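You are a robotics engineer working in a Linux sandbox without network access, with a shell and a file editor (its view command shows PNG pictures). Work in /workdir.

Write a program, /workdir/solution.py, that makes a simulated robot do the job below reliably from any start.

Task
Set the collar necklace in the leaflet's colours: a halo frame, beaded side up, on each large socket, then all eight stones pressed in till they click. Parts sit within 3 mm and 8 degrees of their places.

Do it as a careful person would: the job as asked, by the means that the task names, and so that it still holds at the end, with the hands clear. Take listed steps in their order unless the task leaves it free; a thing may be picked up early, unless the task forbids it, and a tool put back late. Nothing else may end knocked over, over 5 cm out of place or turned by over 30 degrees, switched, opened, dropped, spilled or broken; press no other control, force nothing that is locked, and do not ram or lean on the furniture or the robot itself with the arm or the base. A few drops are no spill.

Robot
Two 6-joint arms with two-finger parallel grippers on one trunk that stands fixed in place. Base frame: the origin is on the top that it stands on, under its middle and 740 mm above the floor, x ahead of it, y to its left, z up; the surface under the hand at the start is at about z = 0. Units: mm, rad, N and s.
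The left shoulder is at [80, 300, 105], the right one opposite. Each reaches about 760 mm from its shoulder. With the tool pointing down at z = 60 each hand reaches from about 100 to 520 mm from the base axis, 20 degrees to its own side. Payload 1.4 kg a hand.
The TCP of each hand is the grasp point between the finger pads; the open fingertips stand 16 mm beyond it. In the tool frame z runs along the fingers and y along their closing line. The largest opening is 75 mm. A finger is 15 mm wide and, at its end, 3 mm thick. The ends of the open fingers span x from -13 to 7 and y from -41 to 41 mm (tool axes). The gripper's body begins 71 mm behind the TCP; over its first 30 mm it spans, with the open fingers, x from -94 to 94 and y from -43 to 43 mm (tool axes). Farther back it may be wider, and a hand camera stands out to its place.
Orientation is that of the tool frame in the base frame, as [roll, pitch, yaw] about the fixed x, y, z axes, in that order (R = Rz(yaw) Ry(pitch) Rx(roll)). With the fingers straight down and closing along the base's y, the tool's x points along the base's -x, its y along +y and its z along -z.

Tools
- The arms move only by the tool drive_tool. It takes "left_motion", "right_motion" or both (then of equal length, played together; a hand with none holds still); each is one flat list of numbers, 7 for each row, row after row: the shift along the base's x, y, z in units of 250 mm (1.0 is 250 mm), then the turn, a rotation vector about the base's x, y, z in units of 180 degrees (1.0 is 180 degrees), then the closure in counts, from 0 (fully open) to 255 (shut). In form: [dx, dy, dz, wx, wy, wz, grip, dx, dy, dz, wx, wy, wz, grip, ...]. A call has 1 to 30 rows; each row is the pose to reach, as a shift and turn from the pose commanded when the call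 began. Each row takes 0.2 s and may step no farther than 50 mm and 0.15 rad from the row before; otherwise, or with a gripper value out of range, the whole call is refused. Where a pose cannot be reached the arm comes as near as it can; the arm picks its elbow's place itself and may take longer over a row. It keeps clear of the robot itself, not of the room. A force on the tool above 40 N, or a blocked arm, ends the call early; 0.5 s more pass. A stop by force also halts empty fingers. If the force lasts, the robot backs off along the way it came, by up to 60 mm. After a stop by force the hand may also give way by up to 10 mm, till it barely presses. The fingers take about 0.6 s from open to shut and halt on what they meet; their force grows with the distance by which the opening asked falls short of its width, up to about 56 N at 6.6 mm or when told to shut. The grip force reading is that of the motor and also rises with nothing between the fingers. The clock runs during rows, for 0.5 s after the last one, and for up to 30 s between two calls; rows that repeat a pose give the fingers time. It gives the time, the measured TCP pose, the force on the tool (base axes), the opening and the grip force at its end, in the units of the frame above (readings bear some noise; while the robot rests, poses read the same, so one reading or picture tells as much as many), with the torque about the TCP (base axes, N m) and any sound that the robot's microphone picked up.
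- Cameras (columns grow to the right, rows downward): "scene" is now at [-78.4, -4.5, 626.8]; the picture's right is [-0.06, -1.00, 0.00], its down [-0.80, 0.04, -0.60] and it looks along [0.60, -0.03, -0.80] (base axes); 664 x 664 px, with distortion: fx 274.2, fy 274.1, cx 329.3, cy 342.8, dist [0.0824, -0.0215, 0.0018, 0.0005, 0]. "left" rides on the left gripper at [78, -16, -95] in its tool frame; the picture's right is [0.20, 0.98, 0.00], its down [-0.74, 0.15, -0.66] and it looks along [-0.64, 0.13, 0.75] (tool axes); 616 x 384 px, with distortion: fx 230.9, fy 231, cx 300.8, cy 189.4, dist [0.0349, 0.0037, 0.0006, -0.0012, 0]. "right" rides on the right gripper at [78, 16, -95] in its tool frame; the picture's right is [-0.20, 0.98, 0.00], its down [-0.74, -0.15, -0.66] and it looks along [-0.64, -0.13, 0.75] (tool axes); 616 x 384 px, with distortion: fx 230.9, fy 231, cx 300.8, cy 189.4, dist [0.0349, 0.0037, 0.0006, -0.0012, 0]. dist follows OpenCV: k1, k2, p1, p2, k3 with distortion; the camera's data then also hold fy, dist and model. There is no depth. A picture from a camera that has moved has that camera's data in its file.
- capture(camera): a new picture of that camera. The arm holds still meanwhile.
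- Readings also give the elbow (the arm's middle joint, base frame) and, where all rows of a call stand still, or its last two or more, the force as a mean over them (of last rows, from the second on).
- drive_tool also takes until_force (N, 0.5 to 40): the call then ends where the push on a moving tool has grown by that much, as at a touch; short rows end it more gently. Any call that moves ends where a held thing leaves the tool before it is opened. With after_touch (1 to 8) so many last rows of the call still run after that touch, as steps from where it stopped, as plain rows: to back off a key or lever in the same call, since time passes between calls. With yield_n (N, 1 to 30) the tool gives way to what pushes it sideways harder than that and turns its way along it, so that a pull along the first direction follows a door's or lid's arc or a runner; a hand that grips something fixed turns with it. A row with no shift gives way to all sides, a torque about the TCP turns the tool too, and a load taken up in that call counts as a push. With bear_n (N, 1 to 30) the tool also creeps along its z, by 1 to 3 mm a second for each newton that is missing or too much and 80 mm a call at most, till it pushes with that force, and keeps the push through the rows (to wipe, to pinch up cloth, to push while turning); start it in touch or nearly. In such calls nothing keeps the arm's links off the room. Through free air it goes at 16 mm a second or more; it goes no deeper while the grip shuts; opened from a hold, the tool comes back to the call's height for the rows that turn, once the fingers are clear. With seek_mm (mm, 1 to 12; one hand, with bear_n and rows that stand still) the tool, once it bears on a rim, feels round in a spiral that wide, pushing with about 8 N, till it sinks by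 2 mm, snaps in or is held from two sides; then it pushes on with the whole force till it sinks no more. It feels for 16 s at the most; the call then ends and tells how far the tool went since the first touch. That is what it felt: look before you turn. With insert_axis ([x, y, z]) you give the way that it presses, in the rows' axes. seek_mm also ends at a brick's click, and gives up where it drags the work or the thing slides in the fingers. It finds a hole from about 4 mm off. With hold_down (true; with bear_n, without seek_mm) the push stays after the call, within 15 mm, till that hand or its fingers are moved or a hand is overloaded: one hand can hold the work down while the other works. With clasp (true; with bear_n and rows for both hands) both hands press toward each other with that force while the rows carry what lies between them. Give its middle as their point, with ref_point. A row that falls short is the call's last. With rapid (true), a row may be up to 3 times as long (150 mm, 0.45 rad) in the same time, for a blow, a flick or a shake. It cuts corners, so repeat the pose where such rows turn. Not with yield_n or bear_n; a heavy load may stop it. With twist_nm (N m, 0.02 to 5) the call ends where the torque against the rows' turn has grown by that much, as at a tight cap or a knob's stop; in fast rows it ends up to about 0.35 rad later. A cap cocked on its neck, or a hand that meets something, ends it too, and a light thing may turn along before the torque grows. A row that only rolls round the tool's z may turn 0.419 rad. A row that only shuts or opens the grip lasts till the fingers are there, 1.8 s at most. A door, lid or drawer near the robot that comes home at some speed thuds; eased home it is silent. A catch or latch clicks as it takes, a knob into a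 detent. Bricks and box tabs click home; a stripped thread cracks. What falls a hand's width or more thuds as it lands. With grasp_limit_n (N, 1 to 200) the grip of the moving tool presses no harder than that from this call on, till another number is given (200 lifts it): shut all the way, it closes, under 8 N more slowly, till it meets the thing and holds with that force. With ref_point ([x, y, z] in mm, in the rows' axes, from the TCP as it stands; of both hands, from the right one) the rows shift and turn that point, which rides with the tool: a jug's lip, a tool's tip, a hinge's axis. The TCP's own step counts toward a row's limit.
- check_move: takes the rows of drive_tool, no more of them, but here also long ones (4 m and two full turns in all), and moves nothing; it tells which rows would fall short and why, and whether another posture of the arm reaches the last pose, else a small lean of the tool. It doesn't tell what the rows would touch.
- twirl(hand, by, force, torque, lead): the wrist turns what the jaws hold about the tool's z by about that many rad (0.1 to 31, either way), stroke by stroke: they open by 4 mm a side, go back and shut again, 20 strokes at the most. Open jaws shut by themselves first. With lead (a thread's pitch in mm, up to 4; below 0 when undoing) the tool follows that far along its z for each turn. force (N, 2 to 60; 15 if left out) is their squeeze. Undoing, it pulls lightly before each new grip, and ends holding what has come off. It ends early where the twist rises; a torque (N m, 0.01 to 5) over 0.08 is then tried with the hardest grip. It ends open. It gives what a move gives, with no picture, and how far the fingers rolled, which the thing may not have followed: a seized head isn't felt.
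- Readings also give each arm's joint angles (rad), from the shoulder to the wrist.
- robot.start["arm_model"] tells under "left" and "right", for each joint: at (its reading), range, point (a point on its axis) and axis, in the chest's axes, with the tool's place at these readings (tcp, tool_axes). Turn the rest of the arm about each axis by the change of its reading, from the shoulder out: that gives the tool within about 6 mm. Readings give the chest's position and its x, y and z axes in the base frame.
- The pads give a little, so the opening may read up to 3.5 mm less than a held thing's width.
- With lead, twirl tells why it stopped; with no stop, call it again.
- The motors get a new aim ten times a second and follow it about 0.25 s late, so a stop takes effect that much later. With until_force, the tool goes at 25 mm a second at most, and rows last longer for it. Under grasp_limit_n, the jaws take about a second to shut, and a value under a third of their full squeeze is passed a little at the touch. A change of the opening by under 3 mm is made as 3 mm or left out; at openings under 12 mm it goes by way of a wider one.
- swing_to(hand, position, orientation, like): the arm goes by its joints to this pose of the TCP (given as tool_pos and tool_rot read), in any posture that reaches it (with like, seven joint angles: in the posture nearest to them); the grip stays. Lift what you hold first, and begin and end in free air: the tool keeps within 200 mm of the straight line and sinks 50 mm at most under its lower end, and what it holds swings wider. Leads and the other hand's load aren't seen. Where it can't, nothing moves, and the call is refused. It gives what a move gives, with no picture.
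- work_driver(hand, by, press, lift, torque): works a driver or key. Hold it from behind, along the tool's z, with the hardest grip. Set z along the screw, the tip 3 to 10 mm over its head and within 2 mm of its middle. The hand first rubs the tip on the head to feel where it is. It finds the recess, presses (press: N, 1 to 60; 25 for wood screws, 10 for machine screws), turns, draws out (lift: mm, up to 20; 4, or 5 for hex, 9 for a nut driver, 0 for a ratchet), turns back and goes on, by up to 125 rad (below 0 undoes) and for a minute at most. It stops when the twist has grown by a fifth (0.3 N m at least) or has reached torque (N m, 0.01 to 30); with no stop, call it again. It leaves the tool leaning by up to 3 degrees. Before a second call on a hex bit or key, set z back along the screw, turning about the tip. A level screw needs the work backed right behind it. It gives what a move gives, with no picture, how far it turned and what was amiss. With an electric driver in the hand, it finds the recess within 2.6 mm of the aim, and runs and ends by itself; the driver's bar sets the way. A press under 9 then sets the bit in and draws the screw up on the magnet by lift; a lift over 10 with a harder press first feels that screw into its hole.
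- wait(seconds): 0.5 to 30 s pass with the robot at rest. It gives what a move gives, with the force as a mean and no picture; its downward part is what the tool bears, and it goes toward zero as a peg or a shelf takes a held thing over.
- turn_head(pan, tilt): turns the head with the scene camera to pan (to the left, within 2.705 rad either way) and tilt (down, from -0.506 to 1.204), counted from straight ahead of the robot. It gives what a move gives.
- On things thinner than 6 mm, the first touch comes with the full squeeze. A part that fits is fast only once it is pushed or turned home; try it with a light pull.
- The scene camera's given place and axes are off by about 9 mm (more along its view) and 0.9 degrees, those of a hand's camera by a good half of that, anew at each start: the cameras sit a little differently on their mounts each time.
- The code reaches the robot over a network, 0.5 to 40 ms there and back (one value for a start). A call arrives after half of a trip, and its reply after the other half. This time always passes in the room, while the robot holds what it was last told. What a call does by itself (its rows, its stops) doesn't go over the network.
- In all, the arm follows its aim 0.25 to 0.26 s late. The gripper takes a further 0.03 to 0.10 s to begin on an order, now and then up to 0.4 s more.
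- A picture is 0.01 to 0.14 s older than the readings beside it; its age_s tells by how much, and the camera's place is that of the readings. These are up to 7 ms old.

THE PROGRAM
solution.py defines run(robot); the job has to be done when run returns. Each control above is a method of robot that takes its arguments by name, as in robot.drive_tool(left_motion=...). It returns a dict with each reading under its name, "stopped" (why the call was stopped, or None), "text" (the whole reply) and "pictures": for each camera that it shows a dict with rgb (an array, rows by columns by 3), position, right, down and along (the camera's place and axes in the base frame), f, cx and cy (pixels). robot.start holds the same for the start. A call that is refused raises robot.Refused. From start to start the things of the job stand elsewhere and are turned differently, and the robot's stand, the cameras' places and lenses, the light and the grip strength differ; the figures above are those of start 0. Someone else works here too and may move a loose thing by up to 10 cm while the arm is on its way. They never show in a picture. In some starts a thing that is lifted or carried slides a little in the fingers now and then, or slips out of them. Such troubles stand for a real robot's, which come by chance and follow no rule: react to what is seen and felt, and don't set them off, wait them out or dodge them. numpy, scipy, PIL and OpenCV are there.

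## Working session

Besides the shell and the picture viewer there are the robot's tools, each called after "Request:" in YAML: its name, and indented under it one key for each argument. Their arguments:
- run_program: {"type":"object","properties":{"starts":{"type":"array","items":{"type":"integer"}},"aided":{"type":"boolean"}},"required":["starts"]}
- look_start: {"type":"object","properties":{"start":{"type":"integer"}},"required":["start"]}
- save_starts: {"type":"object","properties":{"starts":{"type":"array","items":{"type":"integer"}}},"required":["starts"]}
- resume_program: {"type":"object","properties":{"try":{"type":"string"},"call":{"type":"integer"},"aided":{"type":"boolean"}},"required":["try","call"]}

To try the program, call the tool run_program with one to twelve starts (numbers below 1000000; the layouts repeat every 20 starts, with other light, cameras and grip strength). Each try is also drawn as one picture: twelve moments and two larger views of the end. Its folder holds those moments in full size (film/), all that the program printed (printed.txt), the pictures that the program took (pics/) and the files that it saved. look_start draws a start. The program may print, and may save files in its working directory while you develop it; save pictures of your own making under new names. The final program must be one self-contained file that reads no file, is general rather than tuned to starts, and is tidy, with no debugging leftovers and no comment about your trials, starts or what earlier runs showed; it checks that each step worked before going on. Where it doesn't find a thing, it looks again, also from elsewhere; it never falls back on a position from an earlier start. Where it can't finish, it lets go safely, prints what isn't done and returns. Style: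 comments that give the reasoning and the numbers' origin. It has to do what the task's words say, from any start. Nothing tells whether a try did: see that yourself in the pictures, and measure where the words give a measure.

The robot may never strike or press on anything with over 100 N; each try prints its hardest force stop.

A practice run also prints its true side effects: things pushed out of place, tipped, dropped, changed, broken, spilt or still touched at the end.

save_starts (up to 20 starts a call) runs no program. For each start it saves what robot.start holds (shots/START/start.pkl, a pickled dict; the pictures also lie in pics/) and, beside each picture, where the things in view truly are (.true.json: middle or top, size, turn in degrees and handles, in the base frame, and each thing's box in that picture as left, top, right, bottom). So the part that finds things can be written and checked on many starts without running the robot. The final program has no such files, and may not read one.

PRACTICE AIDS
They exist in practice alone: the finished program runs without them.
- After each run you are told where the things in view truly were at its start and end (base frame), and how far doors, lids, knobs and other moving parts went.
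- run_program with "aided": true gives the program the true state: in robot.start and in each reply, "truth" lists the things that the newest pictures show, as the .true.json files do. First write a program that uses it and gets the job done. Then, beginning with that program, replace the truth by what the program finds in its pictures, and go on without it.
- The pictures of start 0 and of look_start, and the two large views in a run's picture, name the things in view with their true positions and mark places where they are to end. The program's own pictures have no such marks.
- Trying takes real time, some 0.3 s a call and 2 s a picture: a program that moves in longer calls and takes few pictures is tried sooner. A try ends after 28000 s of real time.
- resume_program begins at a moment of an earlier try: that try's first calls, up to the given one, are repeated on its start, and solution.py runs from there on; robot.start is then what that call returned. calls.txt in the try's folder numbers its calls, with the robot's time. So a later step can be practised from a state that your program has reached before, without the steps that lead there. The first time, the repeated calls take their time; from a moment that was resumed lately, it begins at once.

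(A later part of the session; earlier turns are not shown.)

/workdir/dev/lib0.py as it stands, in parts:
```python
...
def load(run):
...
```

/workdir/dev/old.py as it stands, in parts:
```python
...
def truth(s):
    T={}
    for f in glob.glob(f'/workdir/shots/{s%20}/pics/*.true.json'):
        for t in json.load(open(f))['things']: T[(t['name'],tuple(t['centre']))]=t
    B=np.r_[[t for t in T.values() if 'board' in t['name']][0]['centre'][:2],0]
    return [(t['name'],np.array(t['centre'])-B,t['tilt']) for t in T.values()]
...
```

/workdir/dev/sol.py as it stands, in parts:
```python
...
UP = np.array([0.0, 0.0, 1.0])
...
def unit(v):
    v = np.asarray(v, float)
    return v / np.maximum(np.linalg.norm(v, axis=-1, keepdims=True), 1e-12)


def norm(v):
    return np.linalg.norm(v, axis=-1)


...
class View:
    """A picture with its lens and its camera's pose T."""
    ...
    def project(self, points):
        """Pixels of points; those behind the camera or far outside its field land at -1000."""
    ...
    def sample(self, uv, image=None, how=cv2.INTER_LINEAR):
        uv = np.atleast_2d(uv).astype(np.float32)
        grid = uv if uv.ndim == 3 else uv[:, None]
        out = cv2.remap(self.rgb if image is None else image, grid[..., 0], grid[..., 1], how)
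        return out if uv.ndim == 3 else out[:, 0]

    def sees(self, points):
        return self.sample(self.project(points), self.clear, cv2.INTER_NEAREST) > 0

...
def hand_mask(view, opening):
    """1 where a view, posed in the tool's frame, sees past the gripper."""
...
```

```bash
cd /workdir && cat dev/build.py dev/tail.py dev/exp1.py dev/exp2.py dev/exp3.py dev/old.py dev/pic.py dev/mont.py; cat /tmp/lay.py; ls runs/009_start110 runs/009_start110/pics | head -60
```

```text
import sys,glob,re
src=''.join(open(f).read() for f in sorted(glob.glob('/workdir/src/*.py')))
mode=sys.argv[1] if len(sys.argv)>1 else 'dev'
if mode=='final':
    src=''.join(l for l in src.splitlines(True) if not l.rstrip().endswith('#dbg'))
    open('/workdir/solution.py','w').write(src.rstrip()+'\n')
else:
    tail=open('/workdir/dev/tail.py').read()
    open('/workdir/dev/sol.py','w').write(src+tail)
    if mode!='lib': open('/workdir/solution.py','w').write(src+(open(mode).read() if mode!='dev' else '')+tail)

import pickle as _pk, time as _tm, traceback as _tb
np.set_printoptions(precision=2,suppress=True,linewidth=200)
_NOTES=[];_LOG=[];_EV=[]
def note(*a):
    s=' '.join(f'{x:.2f}' if isinstance(x,(float,np.floating)) else str(x) for x in a);_NOTES.append(f'[{len(_LOG)}] '+s)
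    if globals().get('_ECHO'): print(_NOTES[-1])
def event(kind,**k):
    import copy
    _EV.append((len(_LOG),kind,copy.deepcopy(k)))
class _Spy:
    def __init__(s,r): s._r=r;s.start=r.start;s.Refused=r.Refused;s.truth=r.start.get('truth')
    def __getattr__(s,n):
        def f(**k):
            r=getattr(s._r,n)(**k);c=dict(r)
            if r.get('pictures'): c['pictures']={h:{**P,'rgb':cv2.imencode('.png',np.asarray(P['rgb']))[1]} for h,P in r['pictures'].items()}
            if r.get('truth'): s.truth=r['truth']
            _LOG.append((n,k,c));return r
        return f
_run=globals().get('run')
def run(robot):
    t=_tm.time()
    try: _run(_Spy(robot))
    except Exception: note(_tb.format_exc());print(_tb.format_exc()[-900:])
    finally:
        _pk.dump((robot.start,_LOG),open('log.pkl','wb'));open('notes.txt','w').write('\n'.join(_NOTES)+'\n');_pk.dump(_EV,open('ev.pkl','wb'))
        print('calls',len(_LOG),'real s',round(_tm.time()-t),'cpu',round(_tm.process_time()))

TIP=np.array([-0.5,0,16.9])
def tool_at(p,R,point=TIP): return pose(R,np.array(p,float)-R@point)
class X:
    def __init__(s,robot):
        s.r=robot;s.board,s.scene,s.collar=find_board(robot.start['pictures']['scene']);s.arms={h:Arm(robot,h,s.board) for h in('left','right')}
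    def look(s,a):
        v=a.capture();c=locate(a,v,s.collar,(1,1,DEG))
        if c is not None: s.collar=c
        return v
    def socket(s,k): return apply(flat_pose(*s.collar),SOCKETS[k])
    def calibrate(s,a):
        sg=np.sign(a.foot[1])
        for p,yaw in (((-20,60*sg,55),-.3*sg),((-60,0,45),-.9*sg),((0,100*sg,40),.2*sg)):
            a.move(tool_at(p,down(yaw)),opening=45);s.look(a)
    def reach(s,a,p,R,point=TIP,tol=.5,n=4,opening=None,look=True):
        for i in range(n):
            a.move(tool_at(p,R,point),opening=opening,pace=25)
            if look: s.look(a)
            e=apply(a.tool,point)-p
            if np.abs(e).max()<tol: break
        note('reach',i+1,e)
    def fine(s,a,point,target,tol=.25,n=8):
        for i in range(n):
            v=s.look(a);T,_,J=a.true(a.q);P=apply(T,point);Jp=J[:3]+np.cross(J[3:].T,P-T[:3,3]).T
            e=target()-P;dq=np.zeros(6);dq[[1,3,4]]=np.linalg.solve(Jp[:,[1,3,4]],e);miss=Jp[:2,[3,4]]@dq[[3,4]]
            note('fine',i,miss,e[2])
            if norm(miss)<tol: break
            dq[1]=0;dq[[3,4]]*=np.abs(Jp[:2,[3,4]].T@miss/norm(Jp[:2,[3,4]].T))>.15
            a.follow([a.q+dq])
        return v
    def lower(s,a,point,dz,rows=3):
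        T,_,J=a.true(a.q);P=apply(T,point);Jp=J[:3]+np.cross(J[3:].T,P-T[:3,3]).T;dq=np.zeros(6);dq[1]=-dz/Jp[2,1]
        r=a.follow([a.q+dq*(i+1)/rows for i in range(rows)],free=False);return r
def tell(tag,a,r,point):
    extra={k:v for k,v in r.items() if not any(w in k for w in('text','pictures','truth','chest','head','elbow','allow','joint','left_','right_','time'))}
    note(tag,apply(a.tool,point),'F',np.array(r[a.side+'_contact_force']),'w',a.opening,r[a.side+'_gripper_force'],extra)
def run(robot):
    x=X(robot);a=x.arms['right'];x.calibrate(a)
    for post,k,off in ((POSTS[3],3,(0,0)),(POSTS[4],4,(1,0)),(POSTS[0],2,(0,1.5))):
        R=down(.3)
        a.move(tool_at(np.r_[apply(a.tool,TIP)[:2],38],a.tool[:3,:3]))
        x.reach(a,np.r_[post,38],R,tol=2,opening=38);x.reach(a,np.r_[post,22],R,tol=.8);x.reach(a,np.r_[post,14.2],R,tol=.7)
        r=a.send([a.order]*4,opening=0);tell('closed',a,r,TIP);x.look(a)
        held=apply(np.linalg.inv(a.tool),np.r_[post,15]);note('held',held)
        a.move(tool_at(np.r_[post,34],R,held),pace=8);x.look(a);tell('lifted',a,a.reply,held)
        x.reach(a,x.socket(k)+[0,0,20],R,held,tol=3);x.reach(a,x.socket(k)+[0,0,3],R,held,tol=1)
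        x.fine(a,held,lambda:x.socket(k)+np.r_[off,0])
        for i in range(4):
            r=x.lower(a,held,3);x.look(a);tell('low',a,r,held);note(apply(a.tool,held)-x.socket(k),x.collar)
        a.follow([a.q]);r=a.send([a.order]*3,opening=36);x.look(a);tell('open',a,r,held)
        a.move(tool_at(apply(a.tool,TIP)+[0,0,25],R),pace=8);x.look(a)

TIP=np.array([-0.5,0,16.9])
def tool_at(p,R,point=TIP): return pose(R,np.array(p,float)-R@point)
class X:
    def __init__(s,robot):
        s.r=robot;s.board,s.scene,s.collar=find_board(robot.start['pictures']['scene']);s.arms={h:Arm(robot,h,s.board) for h in('left','right')}
    def look(s,a):
        v=a.capture();c=locate(a,v,s.collar,(1,1,DEG))
        if c is not None: s.collar=c
        return v
    def socket(s,k): return apply(flat_pose(*s.collar),SOCKETS[k])
    def calibrate(s,a):
        sg=np.sign(a.foot[1])
        for p,yaw in (((-20,60*sg,55),-.3*sg),((-60,0,45),-.9*sg),((0,100*sg,40),.2*sg)):
            a.move(tool_at(p,down(yaw)),opening=45);s.look(a)
    def reach(s,a,p,R,point=TIP,tol=.5,n=4,opening=None,look=True):
        for i in range(n):
            a.move(tool_at(p,R,point),opening=opening,pace=25)
            if look: s.look(a)
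            e=apply(a.tool,point)-p
            if np.abs(e).max()<tol: break
        note('reach',i+1,e)
    def fine(s,a,point,target,tol=.25,n=8):
        for i in range(n):
            v=s.look(a);T,_,J=a.true(a.q);P=apply(T,point);Jp=J[:3]+np.cross(J[3:].T,P-T[:3,3]).T
            e=target()-P;dq=np.zeros(6);dq[[1,3,4]]=np.linalg.solve(Jp[:,[1,3,4]],e);miss=Jp[:2,[3,4]]@dq[[3,4]]
            note('fine',i,miss,e[2])
            if norm(miss)<tol: break
            dq[1]=0;dq[[3,4]]*=.8*(np.abs(dq[[3,4]])*norm(Jp[:2,[3,4]].T)>.15)
            a.follow([a.q+dq])
        return v
    def lower(s,a,point,dz,rows=3):
        T,_,J=a.true(a.q);P=apply(T,point);Jp=J[:3]+np.cross(J[3:].T,P-T[:3,3]).T;dq=np.zeros(6);dq[1]=-dz/Jp[2,1]
        r=a.follow([a.q+dq*(i+1)/rows for i in range(rows)],free=False);return r
def tell(tag,a,r,point):
    extra={k:v for k,v in r.items() if not any(w in k for w in('text','pictures','truth','chest','head','elbow','allow','joint','left_','right_','time'))}
    note(tag,apply(a.tool,point),'F',np.array(r[a.side+'_contact_force']),'w',a.opening,r[a.side+'_gripper_force'],extra)

def outline(c,a,eye,R,h,n=24):
    v=unit(c-eye);u1=unit(np.cross(v,a));u2=np.cross(u1,v);t=np.arange(n)*2*np.pi/n
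    d=np.outer(np.cos(t),u1)+np.outer(np.sin(t),u2);ax=d@a;r=d-np.outer(ax,a)
    p=(R*R*r+h*h*np.outer(ax,a))/np.sqrt(R*R*norm(r)**2+h*h*ax**2)[:,None]
    p=np.where((ax>0)[:,None],p,R*unit(r))
    return c+p,np.cross(d,v)
def fit(v,c,big,sz=.05,st=.002):
    col=np.median(v.sample(v.project(c+np.array([[0,0,2],[2,0,1],[-2,0,1],[0,2,1],[0,-2,1]]))),0);ch=unit(col-col.mean());T0=pose(np.eye(3),c);T=T0
    for reach in (5,3,2):
        P,tt=outline(T[:3,3],T[:3,2],v.eye,*((8.8,4) if big else (5.6,3.3)));o,sl,s=v.edges(P,tt,ch,reach)
        d,_,rest=robust_step(twist_rows(P,sl,T[:3,3]),o,np.diag(np.array([3,3,sz,st,st,.01])**-2.),gap(T0,T),reach);T=nudge(T,d)
    return T[:3,3],T[:3,2],((s>0)&(np.abs(rest)<.6)).sum()
def run(robot):
    x=X(robot);a=x.arms['right'];x.calibrate(a)
    for p,big,k,offs in (((-68,-66),1,3,((2,0),(0,2),(-1.3,0),(0,-1.3),(0,0))),((-142,-66),0,6,((2,0),(0,1.3),(-1.3,0),(0,0)))):
        R=down(.3);z0=8 if big else 12;c=np.r_[p,z0+9.]
        a.move(tool_at(np.r_[apply(a.tool,TIP)[:2],42],a.tool[:3,:3]))
        x.reach(a,np.r_[p,40],R,tol=2,opening=30 if big else 24)
        c,ax,n=fit(x.look(a),c,big);note('stone',c,n)
        x.reach(a,c+[0,0,6],R,tol=1);c,ax,n=fit(x.look(a),c,big);note('stone',c,n);x.reach(a,c-[0,0,3.5],R,tol=.7)
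        r=a.send([a.order]*4,opening=0);tell('closed',a,r,TIP);v=x.look(a);c,ax,n=fit(v,c,big);note('stone',c,n,fit(v,c,big,3,.2))
        held=apply(np.linalg.inv(a.tool),c-[0,0,9]);note('held',held);axis=a.tool[2,:3].copy()
        a.move(tool_at(np.r_[p,30],R,held),pace=8);v=x.look(a);tell('lifted',a,a.reply,held);c=apply(a.tool,held+9*axis);note(c,fit(v,c,big),fit(v,c,big,3,.2))
        x.reach(a,x.socket(k)+[0,0,16],R,held,tol=3)
        for off in offs:
            note('== off',off);x.reach(a,x.socket(k)+np.r_[off,2.5],R,held,tol=1)
            v=x.fine(a,held,lambda:x.socket(k)+np.r_[off,0],tol=.35);c=apply(a.tool,held+9*axis);note(c,fit(v,c,big))
            for i in range(4):
                r=x.lower(a,held,3);x.look(a);tell('low',a,r,held);note('   rel',apply(a.tool,held)-x.socket(k))
        q0=a.q.copy();Jm=a.true(q0)[2]
        for f in (6,10,14,18,22,26,30):
            r=a.send([q0-Jm[2]*f/STIFFNESS+[0,FRICTION[1],0,0,0,0]]*3);v=x.look(a);tell(f'press{f}',a,r,held);c=apply(a.tool,held+9*axis);note('   rel',apply(a.tool,held)-x.socket(k),fit(v,c,big,1)[0]-x.socket(k))
        a.send([a.q]*2);r=a.send([a.order]*3,opening=28 if big else 21);x.look(a);tell('open',a,r,held)
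        a.move(tool_at(apply(a.tool,TIP)+[0,0,25],R),pace=8);x.look(a)

class X:
    def __init__(s,robot):
        s.r=robot;s.board,s.scene,s.collar=find_board(robot.start['pictures']['scene']);s.arms={h:Arm(robot,h,s.board) for h in('left','right')};s.cur=None
    def look(s,a,tag=''):
        v=a.capture();c=locate(a,v,s.collar,(1,1,DEG))
        if c is not None: s.collar=c
        event('view',tag=tag,T=v.T,side=a.side,mount=a.mount,opening=a.opening,collar=s.collar,placed=v.placed)
        return v
    def park(s,a):
        sg=np.sign(a.foot[1]);a.move(placed(down(.2*sg,-25*DEG),a.foot+[170,35*sg,125]),opening=0,pace=35)
    def best(s,a,p,yaw,leans=(0,-10,-20,-30)):
        o=[(abs(d)/60+abs(l)/12,d,l) for d in range(-90,91,15) for l in leans]
        for c,d,l in sorted(o):
            T=placed(down(yaw+d*DEG,l*DEG),p);q=a.solve(T)
            eye=apply(s.board@T,(85,0,-95))
            if q is not None and a.room(q)>5*DEG and q[2]<2.3 and eye[0]>(95 if abs(eye[1])<110 else 20) and norm(eye[:2]-a.pivots[0][:2])>110: return c,T
        return 99,None
def run(robot):
    x=X(robot);A=list(x.arms.values())
    for a in A: x.park(a)
    r=robot.capture(camera='scene')
    spots=[((-130,y,65),0) for y in(-190,0,190)]+[((40,y,65),0) for y in(-190,0,190)]+[((xx,y,55),-np.sign(y)*1.1) for xx in(-210,-60,90) for y in(-270,-90,90,270)]
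    main=min(A,key=lambda a:norm(a.foot))
    for a in A:
        sg=np.sign(a.foot[1]);mine=[(p,yaw) for p,yaw in spots if min(A,key=lambda b:norm(b.foot[:2]-p[:2])) is a]
        for p,yaw in [((-40,90*sg,65),-.7*sg),((-50,40*sg,55),-.2*sg)]+mine:
            c,T=x.best(a,np.array(p,float),yaw);note(a.side,p,c)
            if T is None: continue
            a.move(T,pace=35);x.look(a,'survey')
        if a is main:
            for p,l in (((70,-130,60),-25),((70,-10,50),-25),((100,-130,45),-20)):
                c,T=x.best(a,np.array(p,float),0,(l,l-10))
                if T is not None: a.move(T,opening=75);x.look(a,'leaflet')
        x.park(a)
import sys;sys.path.insert(0,'/workdir/dev')
import sol,pickle,json,glob
from sol import *
class Rb: pass
def truth(s):
    T={}
    for f in glob.glob(f'/workdir/shots/{s%20}/pics/*.true.json'):
        for t in json.load(open(f))['things']: T[(t['name'],tuple(t['centre']))]=t
    B=np.r_[[t for t in T.values() if 'board' in t['name']][0]['centre'][:2],0]
    return [(t['name'],np.array(t['centre'])-B,t['tilt']) for t in T.values()]
def oldviews(run,lim=999):
    st,L=pickle.load(open(f'/workdir/runs/{run}/log.pkl','rb'));rb=Rb();rb.start=st;V=[]
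    b,v,collar=find_board(st['pictures']['scene']);A={h:Arm(rb,h,b) for h in('left','right')}
    for tag,r in L:
        if tag=='go':
            for a in A.values(): a.read(r)
        else:
            h=list(r['pictures'])[0]
            if h=='scene': continue
            rb.capture=lambda camera:r;v=A[h].capture();c=locate(A[h],v,collar,(1,1,DEG));v.side=h
            if c is not None: collar=c;V.append(v)
            if len(V)>=lim: break
    return V
# pic.py run mode idx...   mode: full | tip ; index = number of calls done (nearest capture at or before)
import sys,pickle,cv2,numpy as np,glob
run=glob.glob(f'/workdir/runs/{sys.argv[1]}*')[0];st,L=pickle.load(open(run+'/log.pkl','rb'));mode=sys.argv[2];o=[]
for a in sys.argv[3:]:
    i=int(a)
    while i>0 and L[i-1][0]!='capture': i-=1
    h,P=list(L[i-1][2]['pictures'].items())[0];im=cv2.imdecode(P['rgb'],1)[...,::-1]
    if h!='scene': im=im[::-1,::-1]
    else: im=cv2.resize(im[200:584,24:640],(616,384))
    if mode=='tip': im=cv2.resize(im[140:290,240:390],(300,300),interpolation=cv2.INTER_CUBIC)
    im=np.ascontiguousarray(im);cv2.putText(im,f'{i} {h}',(3,14),0,.5,(0,255,255),1);o.append(im)
n=min(len(o),5 if mode=='tip' else 3 if len(o)>4 else 2)
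while len(o)%n: o.append(o[0]*0)
cv2.imwrite('/tmp/a.png',np.vstack([np.hstack(o[i:i+n]) for i in range(0,len(o),n)]))
import sys,cv2,numpy as np
# usage: mont.py out cols scale files...
out,cols,sc=sys.argv[1],int(sys.argv[2]),float(sys.argv[3])
ims=[]
for f in sys.argv[4:]:
    im=cv2.imread(f)
    if 'left' in f or 'right' in f: im=im[::-1,::-1]
    im=cv2.resize(im,None,fx=sc,fy=sc,interpolation=cv2.INTER_CUBIC if sc>1 else cv2.INTER_AREA)
    cv2.putText(im,f.split('/')[-1],(5,15),0,.5,(0,255,255),1)
    ims.append(im)
H=max(i.shape[0] for i in ims);W=max(i.shape[1] for i in ims)
ims=[cv2.copyMakeBorder(i,0,H-i.shape[0],0,W-i.shape[1],0) for i in ims]
while len(ims)%cols: ims.append(np.zeros_like(ims[0]))
cv2.imwrite(out,np.vstack([np.hstack(ims[i:i+cols]) for i in range(0,len(ims),cols)]))
import json,glob,numpy as np
for s in range(20):
    T={}
    for f in glob.glob(f'/workdir/shots/{s}/pics/*.true.json'):
        for t in json.load(open(f))['things']: T[(t['name'],tuple(t['centre']))]=t
    B=[t for t in T.values() if 'board' in t['name']][0]['centre']
    o=[]
    for t in T.values():
        if 'snap' in t['name']:
            c=t['centre'];n=t['name'].split()[0][:2]
            o.append(f"{n}({c[0]-B[0]:.0f},{c[1]-B[1]:.0f},{c[2]:.0f})"+(f"/{t['tilt']}" if t['tilt']>2 else ''))
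    print(s,B[:2],len(o),' '.join(sorted(o)))
runs/009_start110:
calls.txt
ev.pkl
film
film.png
log.pkl
notes.txt
pics
printed.txt
solution.py

runs/009_start110/pics:
000_left.json
000_left.png
000_right.json
000_right.png
000_scene.json
000_scene.png
004_scene.json
004_scene.png
006_left.json
006_left.png
009_left.json
009_left.png
011_left.json
011_left.png
014_left.json
014_left.png
016_left.json
016_left.png
019_left.json
019_left.png
023_right.json
023_right.png
025_right.json
025_right.png
027_right.json
027_right.png
030_right.json
030_right.png
032_right.json
032_right.png
035_right.json
035_right.png
037_right.json
037_right.png
041_right.json
041_right.png
045_right.json
045_right.png
048_right.json
048_right.png
052_right.json
052_right.png
054_right.json
054_right.png
057_right.json
057_right.png
059_right.json
059_right.png
```

View /workdir/start0/pics/000_scene.png

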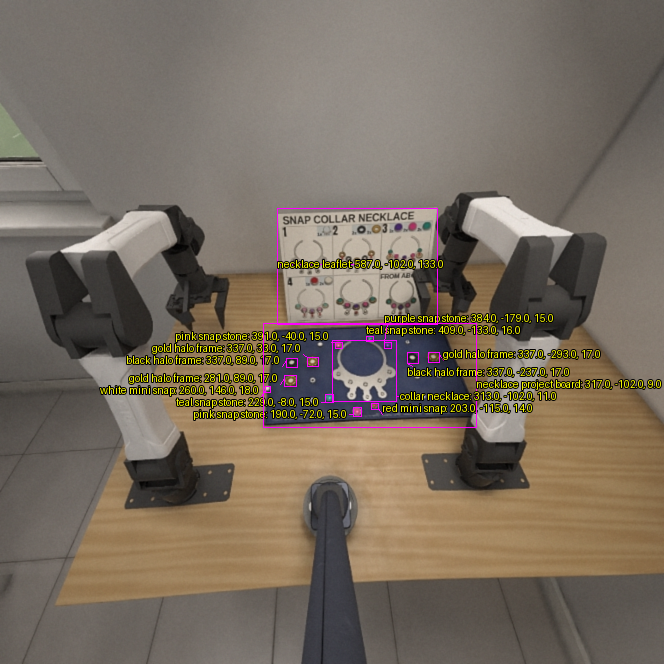

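```bash
cd /workdir && python3 /tmp/lay.py; cat runs/009_start116/notes.txt | head -40; python3 - <<'E'
import pickle
ev=pickle.load(open('/workdir/runs/009_start116/ev.pkl','rb'))
print([(n,d['tag'][:1],d['side'][0],d['placed']) for n,k,d in ev if k=='view'])
E
python3 dev/mont.py /tmp/a.png 3 1 $(ls runs/009_start116/pics/*_{left,right}.png | sort | sed -n 3,14p)
```

```text
0 [317.0, -102.0] 7 pi(-127,30,15) pi(74,62,15) pu(67,-77,15) re(-114,-13,14) te(-88,94,15) te(92,-31,16)/31 wh(-57,248,18)
1 [367.0, -52.0] 8 pi(-56,13,16)/37 pi(123,172,15) pu(22,-76,15) re(-106,-124,14) te(-102,-6,15) te(-26,-206,15) wh(-121,-42,14) wh(111,-93,14)
2 [267.0, -2.0] 8 pi(-85,13,16)/33 pi(61,-90,15) pu(22,-70,15) re(-49,-28,16)/4 te(-72,-167,15) te(124,-91,15) wh(-141,-112,18) wh(140,-11,18)
3 [267.0, -102.0] 8 pi(-112,-113,15) pi(134,-98,15)/7 pu(-2,45,15) re(-62,-215,14) te(-45,231,15) te(133,43,15)/5 wh(-111,-34,14) wh(83,43,14)
4 [317.0, -102.0] 8 pi(-98,-30,15) pi(5,70,15) pu(98,-193,15) re(-114,-108,14) te(-138,256,9)/51 te(22,-70,15)/27 wh(-105,35,14) wh(111,103,14)
5 [367.0, -52.0] 8 pi(-88,-239,15)/6 pi(108,-63,15) pu(107,-168,15) re(-241,-102,6) te(-67,-124,15) te(87,56,15) wh(-63,279,6) wh(100,-208,14)
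6 [367.0, -2.0] 8 pi(-119,-197,15) pi(-18,-24,15) pu(74,-146,15)/25 re(-216,-138,6) te(-140,127,19) te(110,88,15) wh(-55,288,6) wh(73,54,14)
7 [317.0, -2.0] 8 pi(-68,-66,15) pi(114,119,15) pu(31,-63,17) re(-142,-66,18) te(-130,-15,15)/4 te(127,24,15) wh(-128,197,14) wh(98,-203,14)
8 [367.0, -52.0] 8 pi(-68,-286,7) pi(140,37,19) pu(99,-142,15) re(-104,-25,14) te(-77,277,7) te(117,-27,15) wh(-192,-173,6) wh(93,166,14)
9 [367.0, -152.0] 8 pi(-127,-5,15) pi(8,-34,15) pu(83,-175,15) re(-168,-133,6) te(-119,93,15) te(105,-33,15) wh(-122,132,14) wh(-6,28,14)
10 [317.0, -102.0] 8 pi(-143,-7,19) pi(8,0,15) pu(83,44,15) re(-59,-217,14) te(-60,71,15) te(127,43,15) wh(-135,237,13)/35 wh(-28,-54,14)/54
11 [367.0, 148.0] 8 pi(-85,-230,15) pi(8,70,15) pu(111,-47,15) re(-172,-158,6) te(-236,-115,7) te(126,71,15) wh(-123,-12,14) wh(112,6,14)
12 [317.0, -52.0] 8 pi(-112,-183,15) pi(82,46,15) pu(70,-207,15) re(-160,-191,6) te(-226,141,7) te(13,54,15) wh(-131,161,13)/35 wh(40,-50,14)
13 [317.0, -2.0] 7 pi(-198,118,7) pi(-39,-76,15) pu(125,106,15) re(-120,132,14) te(-180,184,7) te(86,-110,15) wh(-93,-24,14)
14 [317.0, -202.0] 7 pi(-130,182,15)/4 pi(19,-68,15) pu(121,-35,15) re(-67,100,14) te(-128,-23,15) te(-39,-65,15) wh(-61,60,14)
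15 [367.0, -52.0] 8 pi(-175,49,7)/160 pi(26,35,15) pu(20,-84,15) re(-216,-91,6) te(-22,53,17)/3 te(-46,287,7) wh(-70,-70,14) wh(63,-61,14)
16 [367.0, -152.0] 8 pi(-93,115,15) pi(77,130,15) pu(60,-84,15) re(-62,121,14)/171 te(-156,-92,7) te(109,-134,15) wh(-107,35,14)/171 wh(128,35,14)
17 [267.0, -102.0] 7 pi(-136,1,15)/9 pi(2,80,15) pu(143,38,19) re(-153,-105,5)/35 te(-70,-28,17) te(70,-200,15) wh(-50,19,15)/29
18 [367.0, -52.0] 7 pi(-151,209,9)/51 pi(106,-73,15) pu(25,51,15)/23 re(-205,-185,6) te(-60,34,17)/23 te(61,-46,16)/31 wh(-49,282,6)
19 [367.0, -52.0] 8 pi(-57,-34,17)/24 pi(134,-56,17)/44 pu(1,-38,15) re(-159,-149,6) te(-129,287,7) te(109,-204,15) wh(-299,152,6) wh(83,37,16)
[3] left (-40, np.float64(90.0), 65) 0.83
[5] left (-50, np.float64(40.0), 55) 0.83
[7] left (-130, 190, 65) 0.00
[9] left (40, 190, 65) 0.50
[11] left (-210, 270, 55) 0.25
[13] left (-60, 270, 55) 0.00
[15] left (90, 270, 55) 0.25
[18] right (-40, np.float64(-90.0), 65) 0.00
[20] right (-50, np.float64(-40.0), 55) 0.00
[22] right (-130, -190, 65) 0.50
[24] right (-130, 0, 65) 0.00
[26] right (40, -190, 65) 0.00
[28] right (40, 0, 65) 0.00
[30] right (-210, -270, 55) 1.00
[32] right (-210, -90, 55) 99
[32] right (-210, 90, 55) 99
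[32] right (-60, -270, 55) 0.00
[34] right (-60, -90, 55) 0.00
[36] right (-60, 90, 55) 0.00
[39] right (90, -270, 55) 0.00
[42] right (90, -90, 55) 0.00
[44] right (90, 90, 55) 1.58
[(5, 's', 'l', np.True_), (7, 's', 'l', np.True_), (9, 's', 'l', np.True_), (11, 's', 'l', np.True_), (13, 's', 'l', np.True_), (15, 's', 'l', np.True_), (17, 's', 'l', np.True_), (20, 's', 'r', np.True_), (22, 's', 'r', np.True_), (24, 's', 'r', np.True_), (26, 's', 'r', np.True_), (28, 's', 'r', np.True_), (30, 's', 'r', np.True_), (32, 's', 'r', np.True_), (34, 's', 'r', np.True_), (36, 's', 'r', np.True_), (39, 's', 'r', np.True_), (42, 's', 'r', np.True_), (44, 's', 'r', np.True_), (46, 's', 'r', np.True_), (48, 'l', 'r', np.True_), (50, 'l', 'r', np.True_), (52, 'l', 'r', np.True_)]
```

View /tmp/a.png

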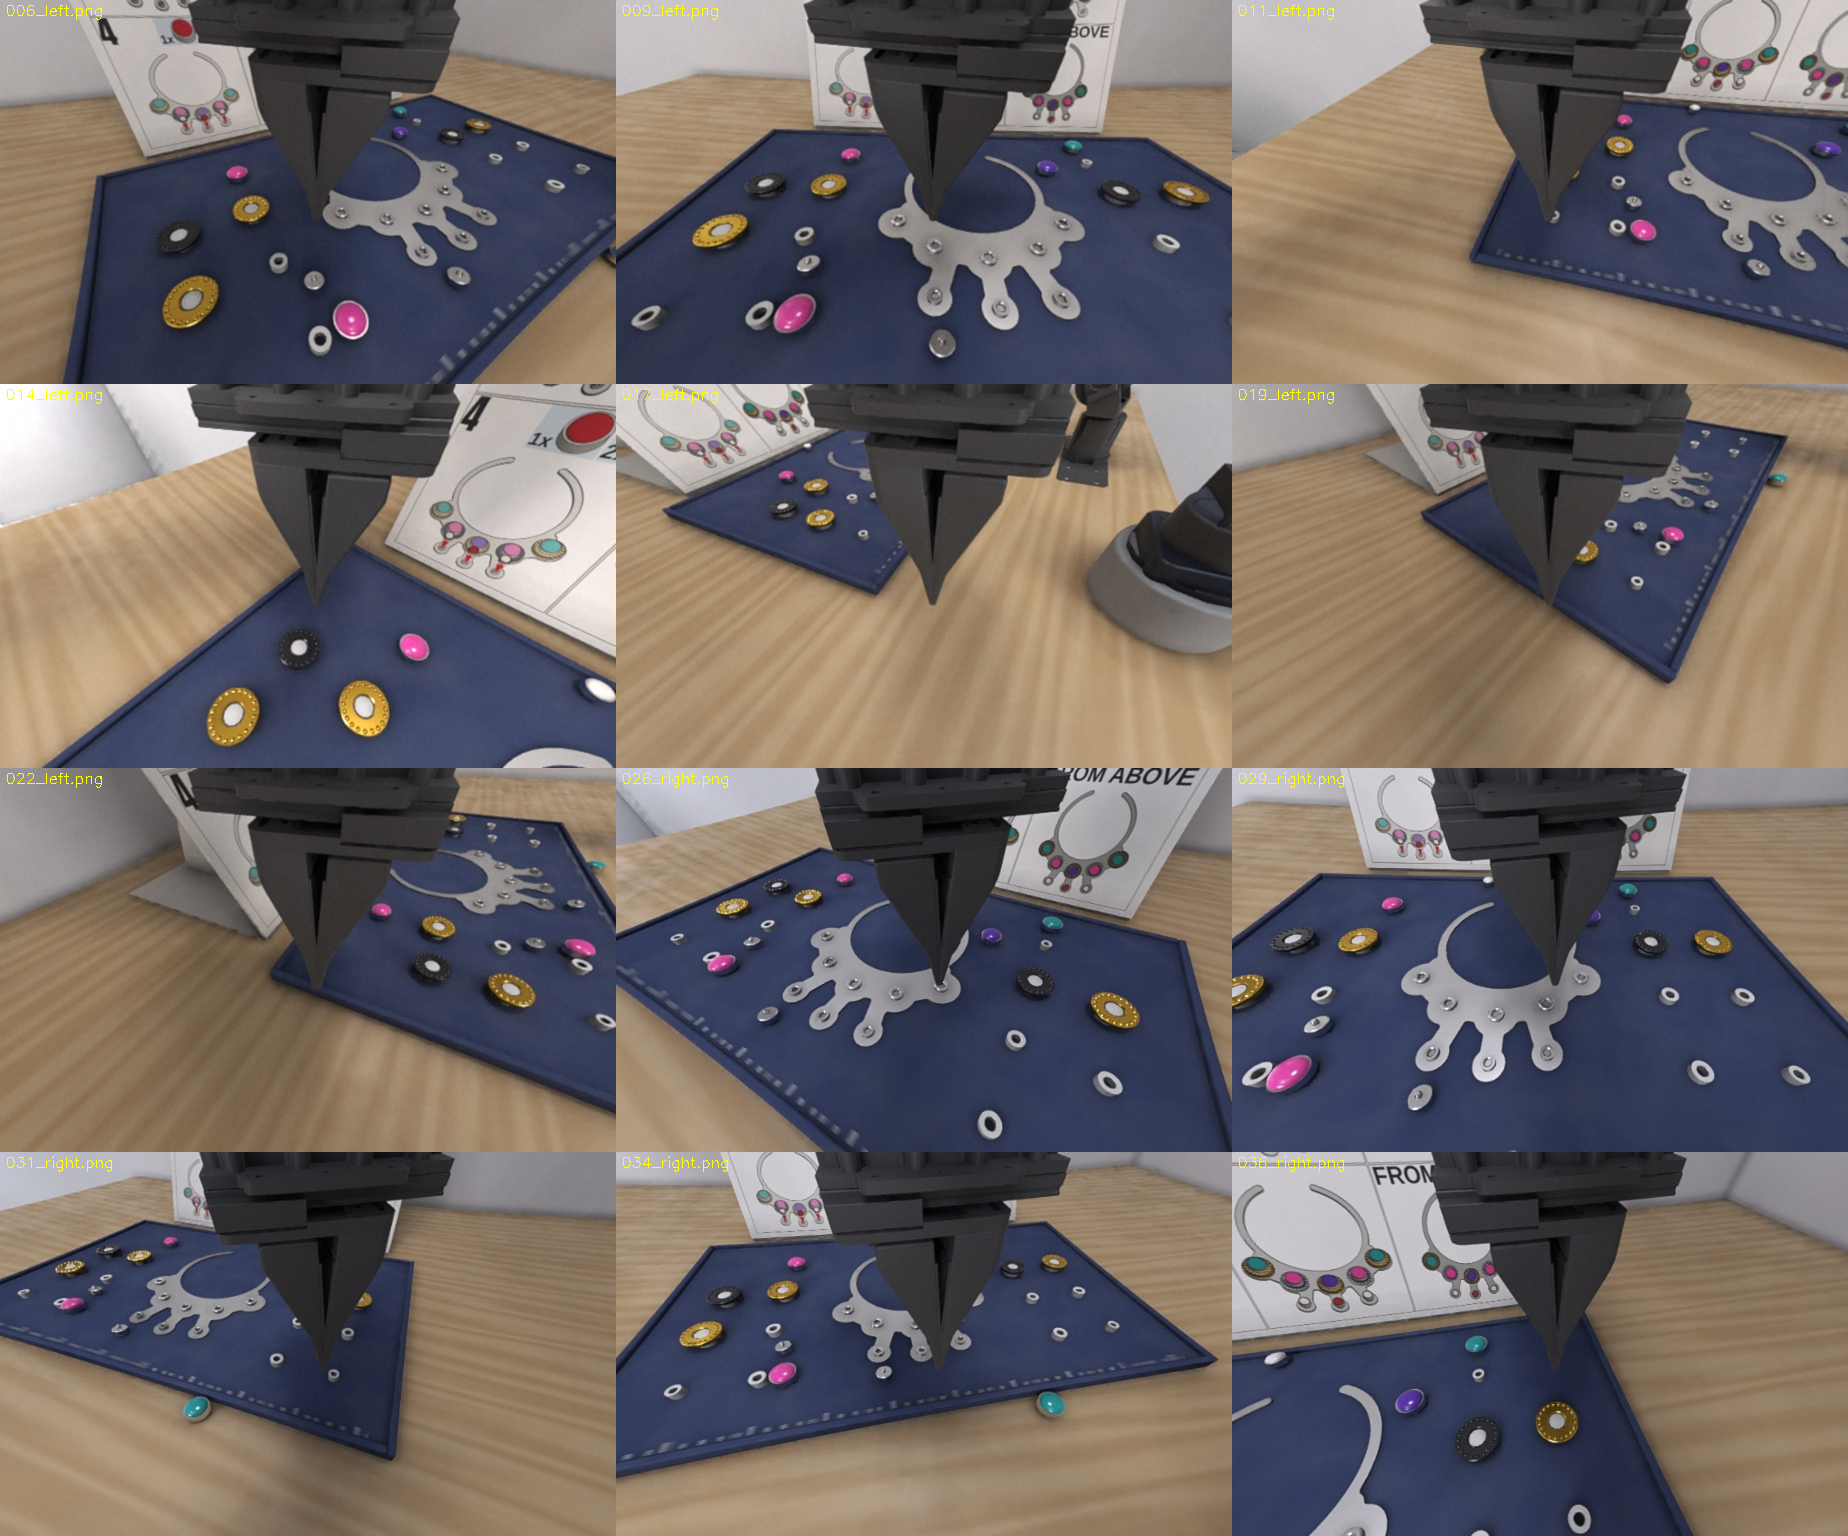

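```bash
cd /workdir && cat > dev/sv.py <<'E'
# survey data loader
import sys;sys.path.insert(0,'/workdir/dev')
import sol,pickle,json,glob
from sol import *
from old import truth
def load(run,tags=None):
    run=glob.glob(f'/workdir/runs/{run}*')[0]
    st,L=pickle.load(open(run+'/log.pkl','rb'));ev=pickle.load(open(run+'/ev.pkl','rb'));V=[]
    for n,k,d in ev:
        if k!='view' or (tags and d.get('tag') not in tags): continue
        P=dict(list(L[n-1][2]['pictures'].values())[0]);P['rgb']=cv2.imdecode(P['rgb'],1);v=View(P)
        v.T=d['mount'];v.clear=hand_mask(v,d['opening']);v.T=d['T'];v.__dict__.update({k:x for k,x in d.items() if k!='T'});v.n=n;V.append(v)
    return V
def crop(v,c,half=16,size=150,draw=None):
    # virtual pinhole view centred on c, upright
    z=unit(c-v.eye);x=unit(np.cross(z,UP));y=np.cross(z,x);g=np.linspace(-half,half,size)
    P=c+g[None,:,None]*x+g[:,None,None]*y
    im=np.clip(v.sample(v.project(P),how=cv2.INTER_CUBIC),0,255).astype(np.uint8)[...,::-1].copy()
    for pts,col in draw or []:
        d=pts-v.eye;q=v.eye+d*(norm(c-v.eye)/(d@z))[:,None]-c
        for a,b in zip(q@x,q@y): cv2.circle(im,(int(round((a+half)/2/half*(size-1)*8)),int(round((b+half)/2/half*(size-1)*8))),4,col,-1,cv2.LINE_AA,3)
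    return im
def sheet(ims,n,out='/tmp/a.png'):
    ims=list(ims)
    while len(ims)%n: ims.append(ims[0]*0)
    cv2.imwrite(out,np.vstack([np.hstack(ims[i:i+n]) for i in range(0,len(ims),n)]))
def text(im,s,y=11): cv2.putText(im,s,(2,y),0,.4,(0,255,255),1);return im
E
python3 dev/build.py lib; cat > /tmp/g.py <<'E'
import sys;sys.path.insert(0,'/workdir/dev')
from sv import *
o=[]
for s in (110,115,116,117,118,119):
    V=load(f'009_start{s}')
    for n,c,t in truth(s):
        if 'snap' in n and (t>20 or ('white' in n and s in(119,))):
            W=sorted([v for v in V if v.sees(c+np.array([[0,0,0],[8,0,0],[-8,0,0],[0,8,0],[0,-8,0]])).all()],key=lambda v:norm(v.eye-c))[:3]
            for k in range(3): o.append(text(crop(W[k],c),f'{s} {n[:5]} {t} d{norm(W[k].eye-c):.0f}') if k<len(W) else np.zeros((150,150,3),np.uint8))
sheet(o,12)
E
python3 /tmp/g.py
```

```text
(no output)
```

View /tmp/a.png

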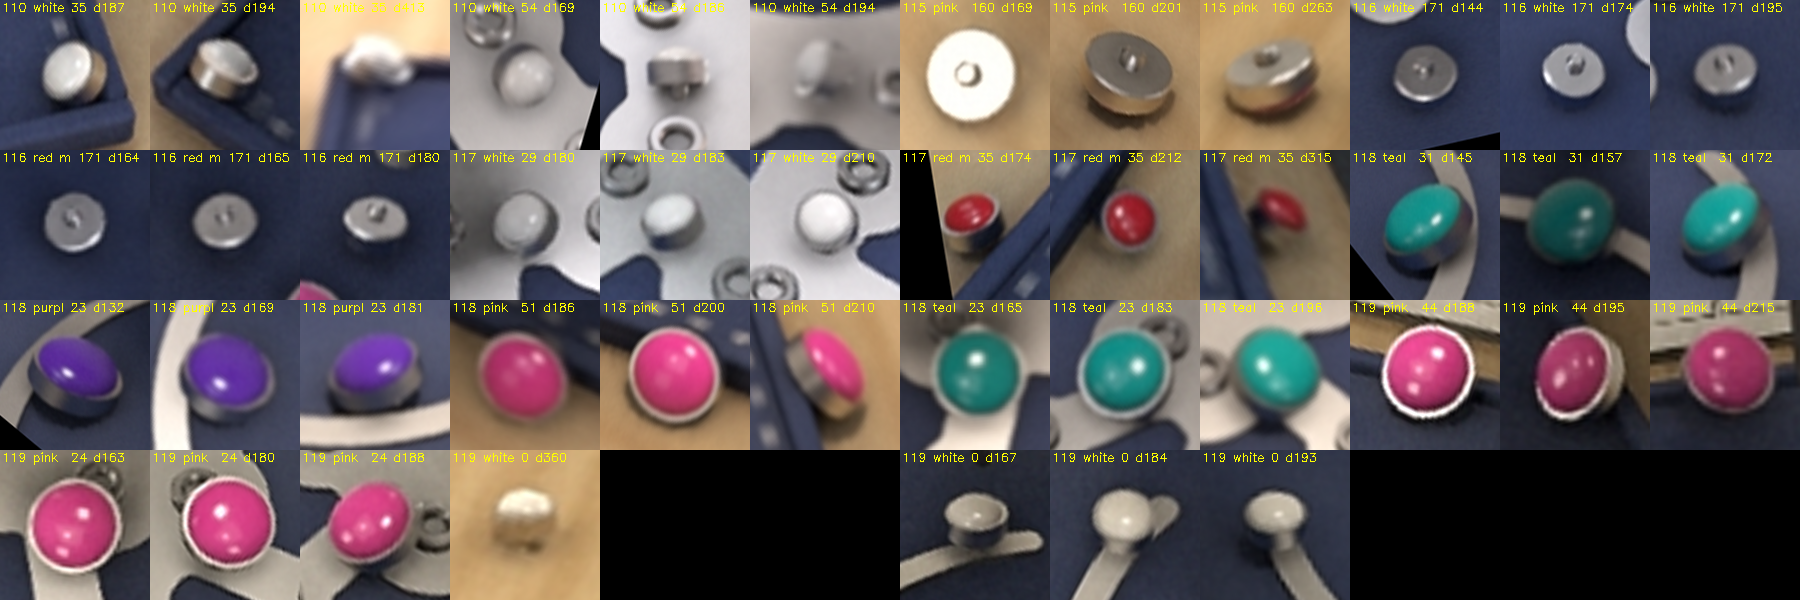

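```bash
cd /workdir && cut -c1-150 runs/008_start7/notes.txt | grep -v "^\[[0-9]*\] low" | head -70; python3 - <<'E'
import pickle,numpy as np
st,L=pickle.load(open('/workdir/runs/009_start116/log.pkl','rb'))
print(np.round(np.array(st['arm_model']['left']['range'])/np.pi*180), st['arm_model']['left']['point'])
print([k for k in L[0][2]])
E
cat > /tmp/g.py <<'E'
import sys;sys.path.insert(0,'/workdir/dev')
from sv import *
o=[]
for s in (110,117,119):
    for v in load(f'009_start{s}',['leaflet']): o.append(np.ascontiguousarray(v.rgb[::-1,::-1,::-1].astype(np.uint8)))
sheet(o[:6],3)
E
python3 /tmp/g.py
```

```text
[9] reach 1 [ 1.27 -1.26 -0.13]
[10] stone [-68.2 -65.8  17. ] 22
[16] reach 3 [-0.14  0.2   0.03]
[17] stone [-68.21 -65.76  17.  ] 23
[25] reach 4 [-0.29 -0.51  0.  ]
[26] closed [-68.48 -66.16  13.58] F [-1.4 -0.5 -0.7] w 18.40 54.10 {'stopped': None}
[27] stone [-68.13 -65.95  17.  ] 7 (array([-68.21, -66.38,  17.53]), array([-0.07,  0.04,  1.  ]), np.int64(8))
[27] held [-0.79  0.12 22.51]
[29] lifted [-67.41 -65.53  30.81] F [-0.7 -0.3 -0.9] w 18.40 54.50 {'stopped': None}
[29] [-67.45 -65.56  39.81] (array([-67.51, -65.67,  39.81]), array([0., 0., 1.]), np.int64(6)) (array([-67.75, -65.57,  40.65]), array([-0.09, -0.04,
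[31] reach 1 [-0.8 -0.8 -1.9]
[31] == off (2, 0)
[39] reach 4 [ 0.05 -0.08  0.76]
[40] fine 0 [0.57 0.77] -3.26
[42] fine 1 [0.06 0.22] -2.43
[42] [-41.48 -37.13  25.43] (array([-41.46, -37.11,  25.43]), array([-0., -0.,  1.]), np.int64(8))
[44]    rel [ 1.81 -0.3  -0.7 ]
[46]    rel [ 1.78 -0.33 -0.71]
[48]    rel [ 1.77 -0.32 -0.72]
[50]    rel [ 1.75 -0.32 -0.72]
[50] == off (0, 2)
[56] reach 3 [0.1  0.54 0.81]
[57] fine 0 [0.5  0.03] -3.31
[59] fine 1 [ 0.11 -0.4 ] -3.27
[61] fine 2 [-0.37  0.33] -3.21
[63] fine 3 [-0.49  0.12] -3.17
[65] fine 4 [ 0.19 -0.51] -3.31
[67] fine 5 [-0.6   0.22] -3.24
[69] fine 6 [ 0.13 -0.49] -3.31
[71] fine 7 [-0.65  0.25] -3.27
[72] [-43.26 -34.47  26.29] (array([-42.67, -35.29,  26.29]), array([0., 0., 1.]), np.int64(7))
[74]    rel [-0.35  2.12 -0.75]
[76]    rel [-0.7  -0.18 -2.67]
[78]    rel [-0.7  -0.15 -2.65]
[80]    rel [-0.74 -0.15 -2.6 ]
[80] == off (-1.3, 0)
[88] reach 4 [-0.29 -0.76 -0.14]
[89] fine 0 [0.75 1.25] -2.36
[91] fine 1 [0.23 0.34] -2.28
[93] fine 2 [-0.64 -0.61] -2.08
[95] fine 3 [-0.57 -0.51] -2.07
[97] fine 4 [0.07 0.29] -2.20
[97] [-45.07 -36.44  25.2 ] (array([-45.12, -36.45,  25.2 ]), array([-0., -0.,  1.]), np.int64(7))
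[99]    rel [-1.27 -0.2   0.41]
[101]    rel [-0.2  -0.13 -1.77]
[103]    rel [-0.41 -0.32 -2.66]
[105]    rel [-0.44 -0.33 -2.65]
[105] == off (0, -1.3)
[111] reach 3 [-0.3   0.02  0.5 ]
[112] fine 0 [0.82 0.6 ] -2.99
[114] fine 1 [0.5  0.89] -2.11
[116] fine 2 [0.43 0.62] -2.08
[118] fine 3 [-0.13  0.44] -2.00
[120] fine 4 [-0.14  0.45] -2.00
[122] fine 5 [-0.16  0.45] -2.01
[124] fine 6 [-0.18  0.44] -2.01
[126] fine 7 [-0.22  0.43] -2.01
[127] [-45.53 -37.95  25.15] (array([-45.11, -38.38,  25.15]), array([-0., -0.,  1.]), np.int64(9))
[129]    rel [-0.88  0.11 -1.52]
[131]    rel [-0.82  0.13 -2.68]
[133]    rel [-0.81  0.11 -2.72]
[135]    rel [-0.82  0.06 -2.7 ]
[135] == off (0, 0)
[139] reach 2 [-0.1  -0.36 -0.02]
[140] fine 0 [0.6  0.78] -2.48
[142] fine 1 [-0.17 -0.07] -2.34
[142] [-44.33 -37.7   25.34] (array([-44.46, -37.61,  25.34]), array([ 0., -0.,  1.]), np.int64(10))
[144]    rel [-0.07 -0.22 -0.27]
[146]    rel [-0.49 -0.33 -2.59]
[148]    rel [-0.51 -0.32 -2.62]
[[-148.  173.]
 [ -88.  118.]
 [   0.    0.]
 [   2.  175.]
 [ -88.   88.]
 [   2.  178.]
 [-118.  118.]] [[60.0, 300.0, -40.9], [80.0, 299.8, 0.0], [80.0, 299.8, 0.0], [192.9, 298.8, 238.7], [444.9, 296.4, 249.9], [483.2, 296.1, 175.2], [443.1, 296.2, 140.6]]
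['stopped', 'text', 'time_s', 'left_tool_pos', 'left_tool_rot', 'left_contact_force', 'left_wrist_torque', 'left_grip_width', 'left_gripper_force', 'left_joint angles', 'left_elbow', 'right_tool_pos', 'right_tool_rot', 'right_contact_force', 'right_wrist_torque', 'right_grip_width', 'right_gripper_force', 'right_joint angles', 'right_elbow', "left joints allow a turn about the tool's z of", 'chest position', 'chest axes', 'head pan, tilt', 'pictures']
```

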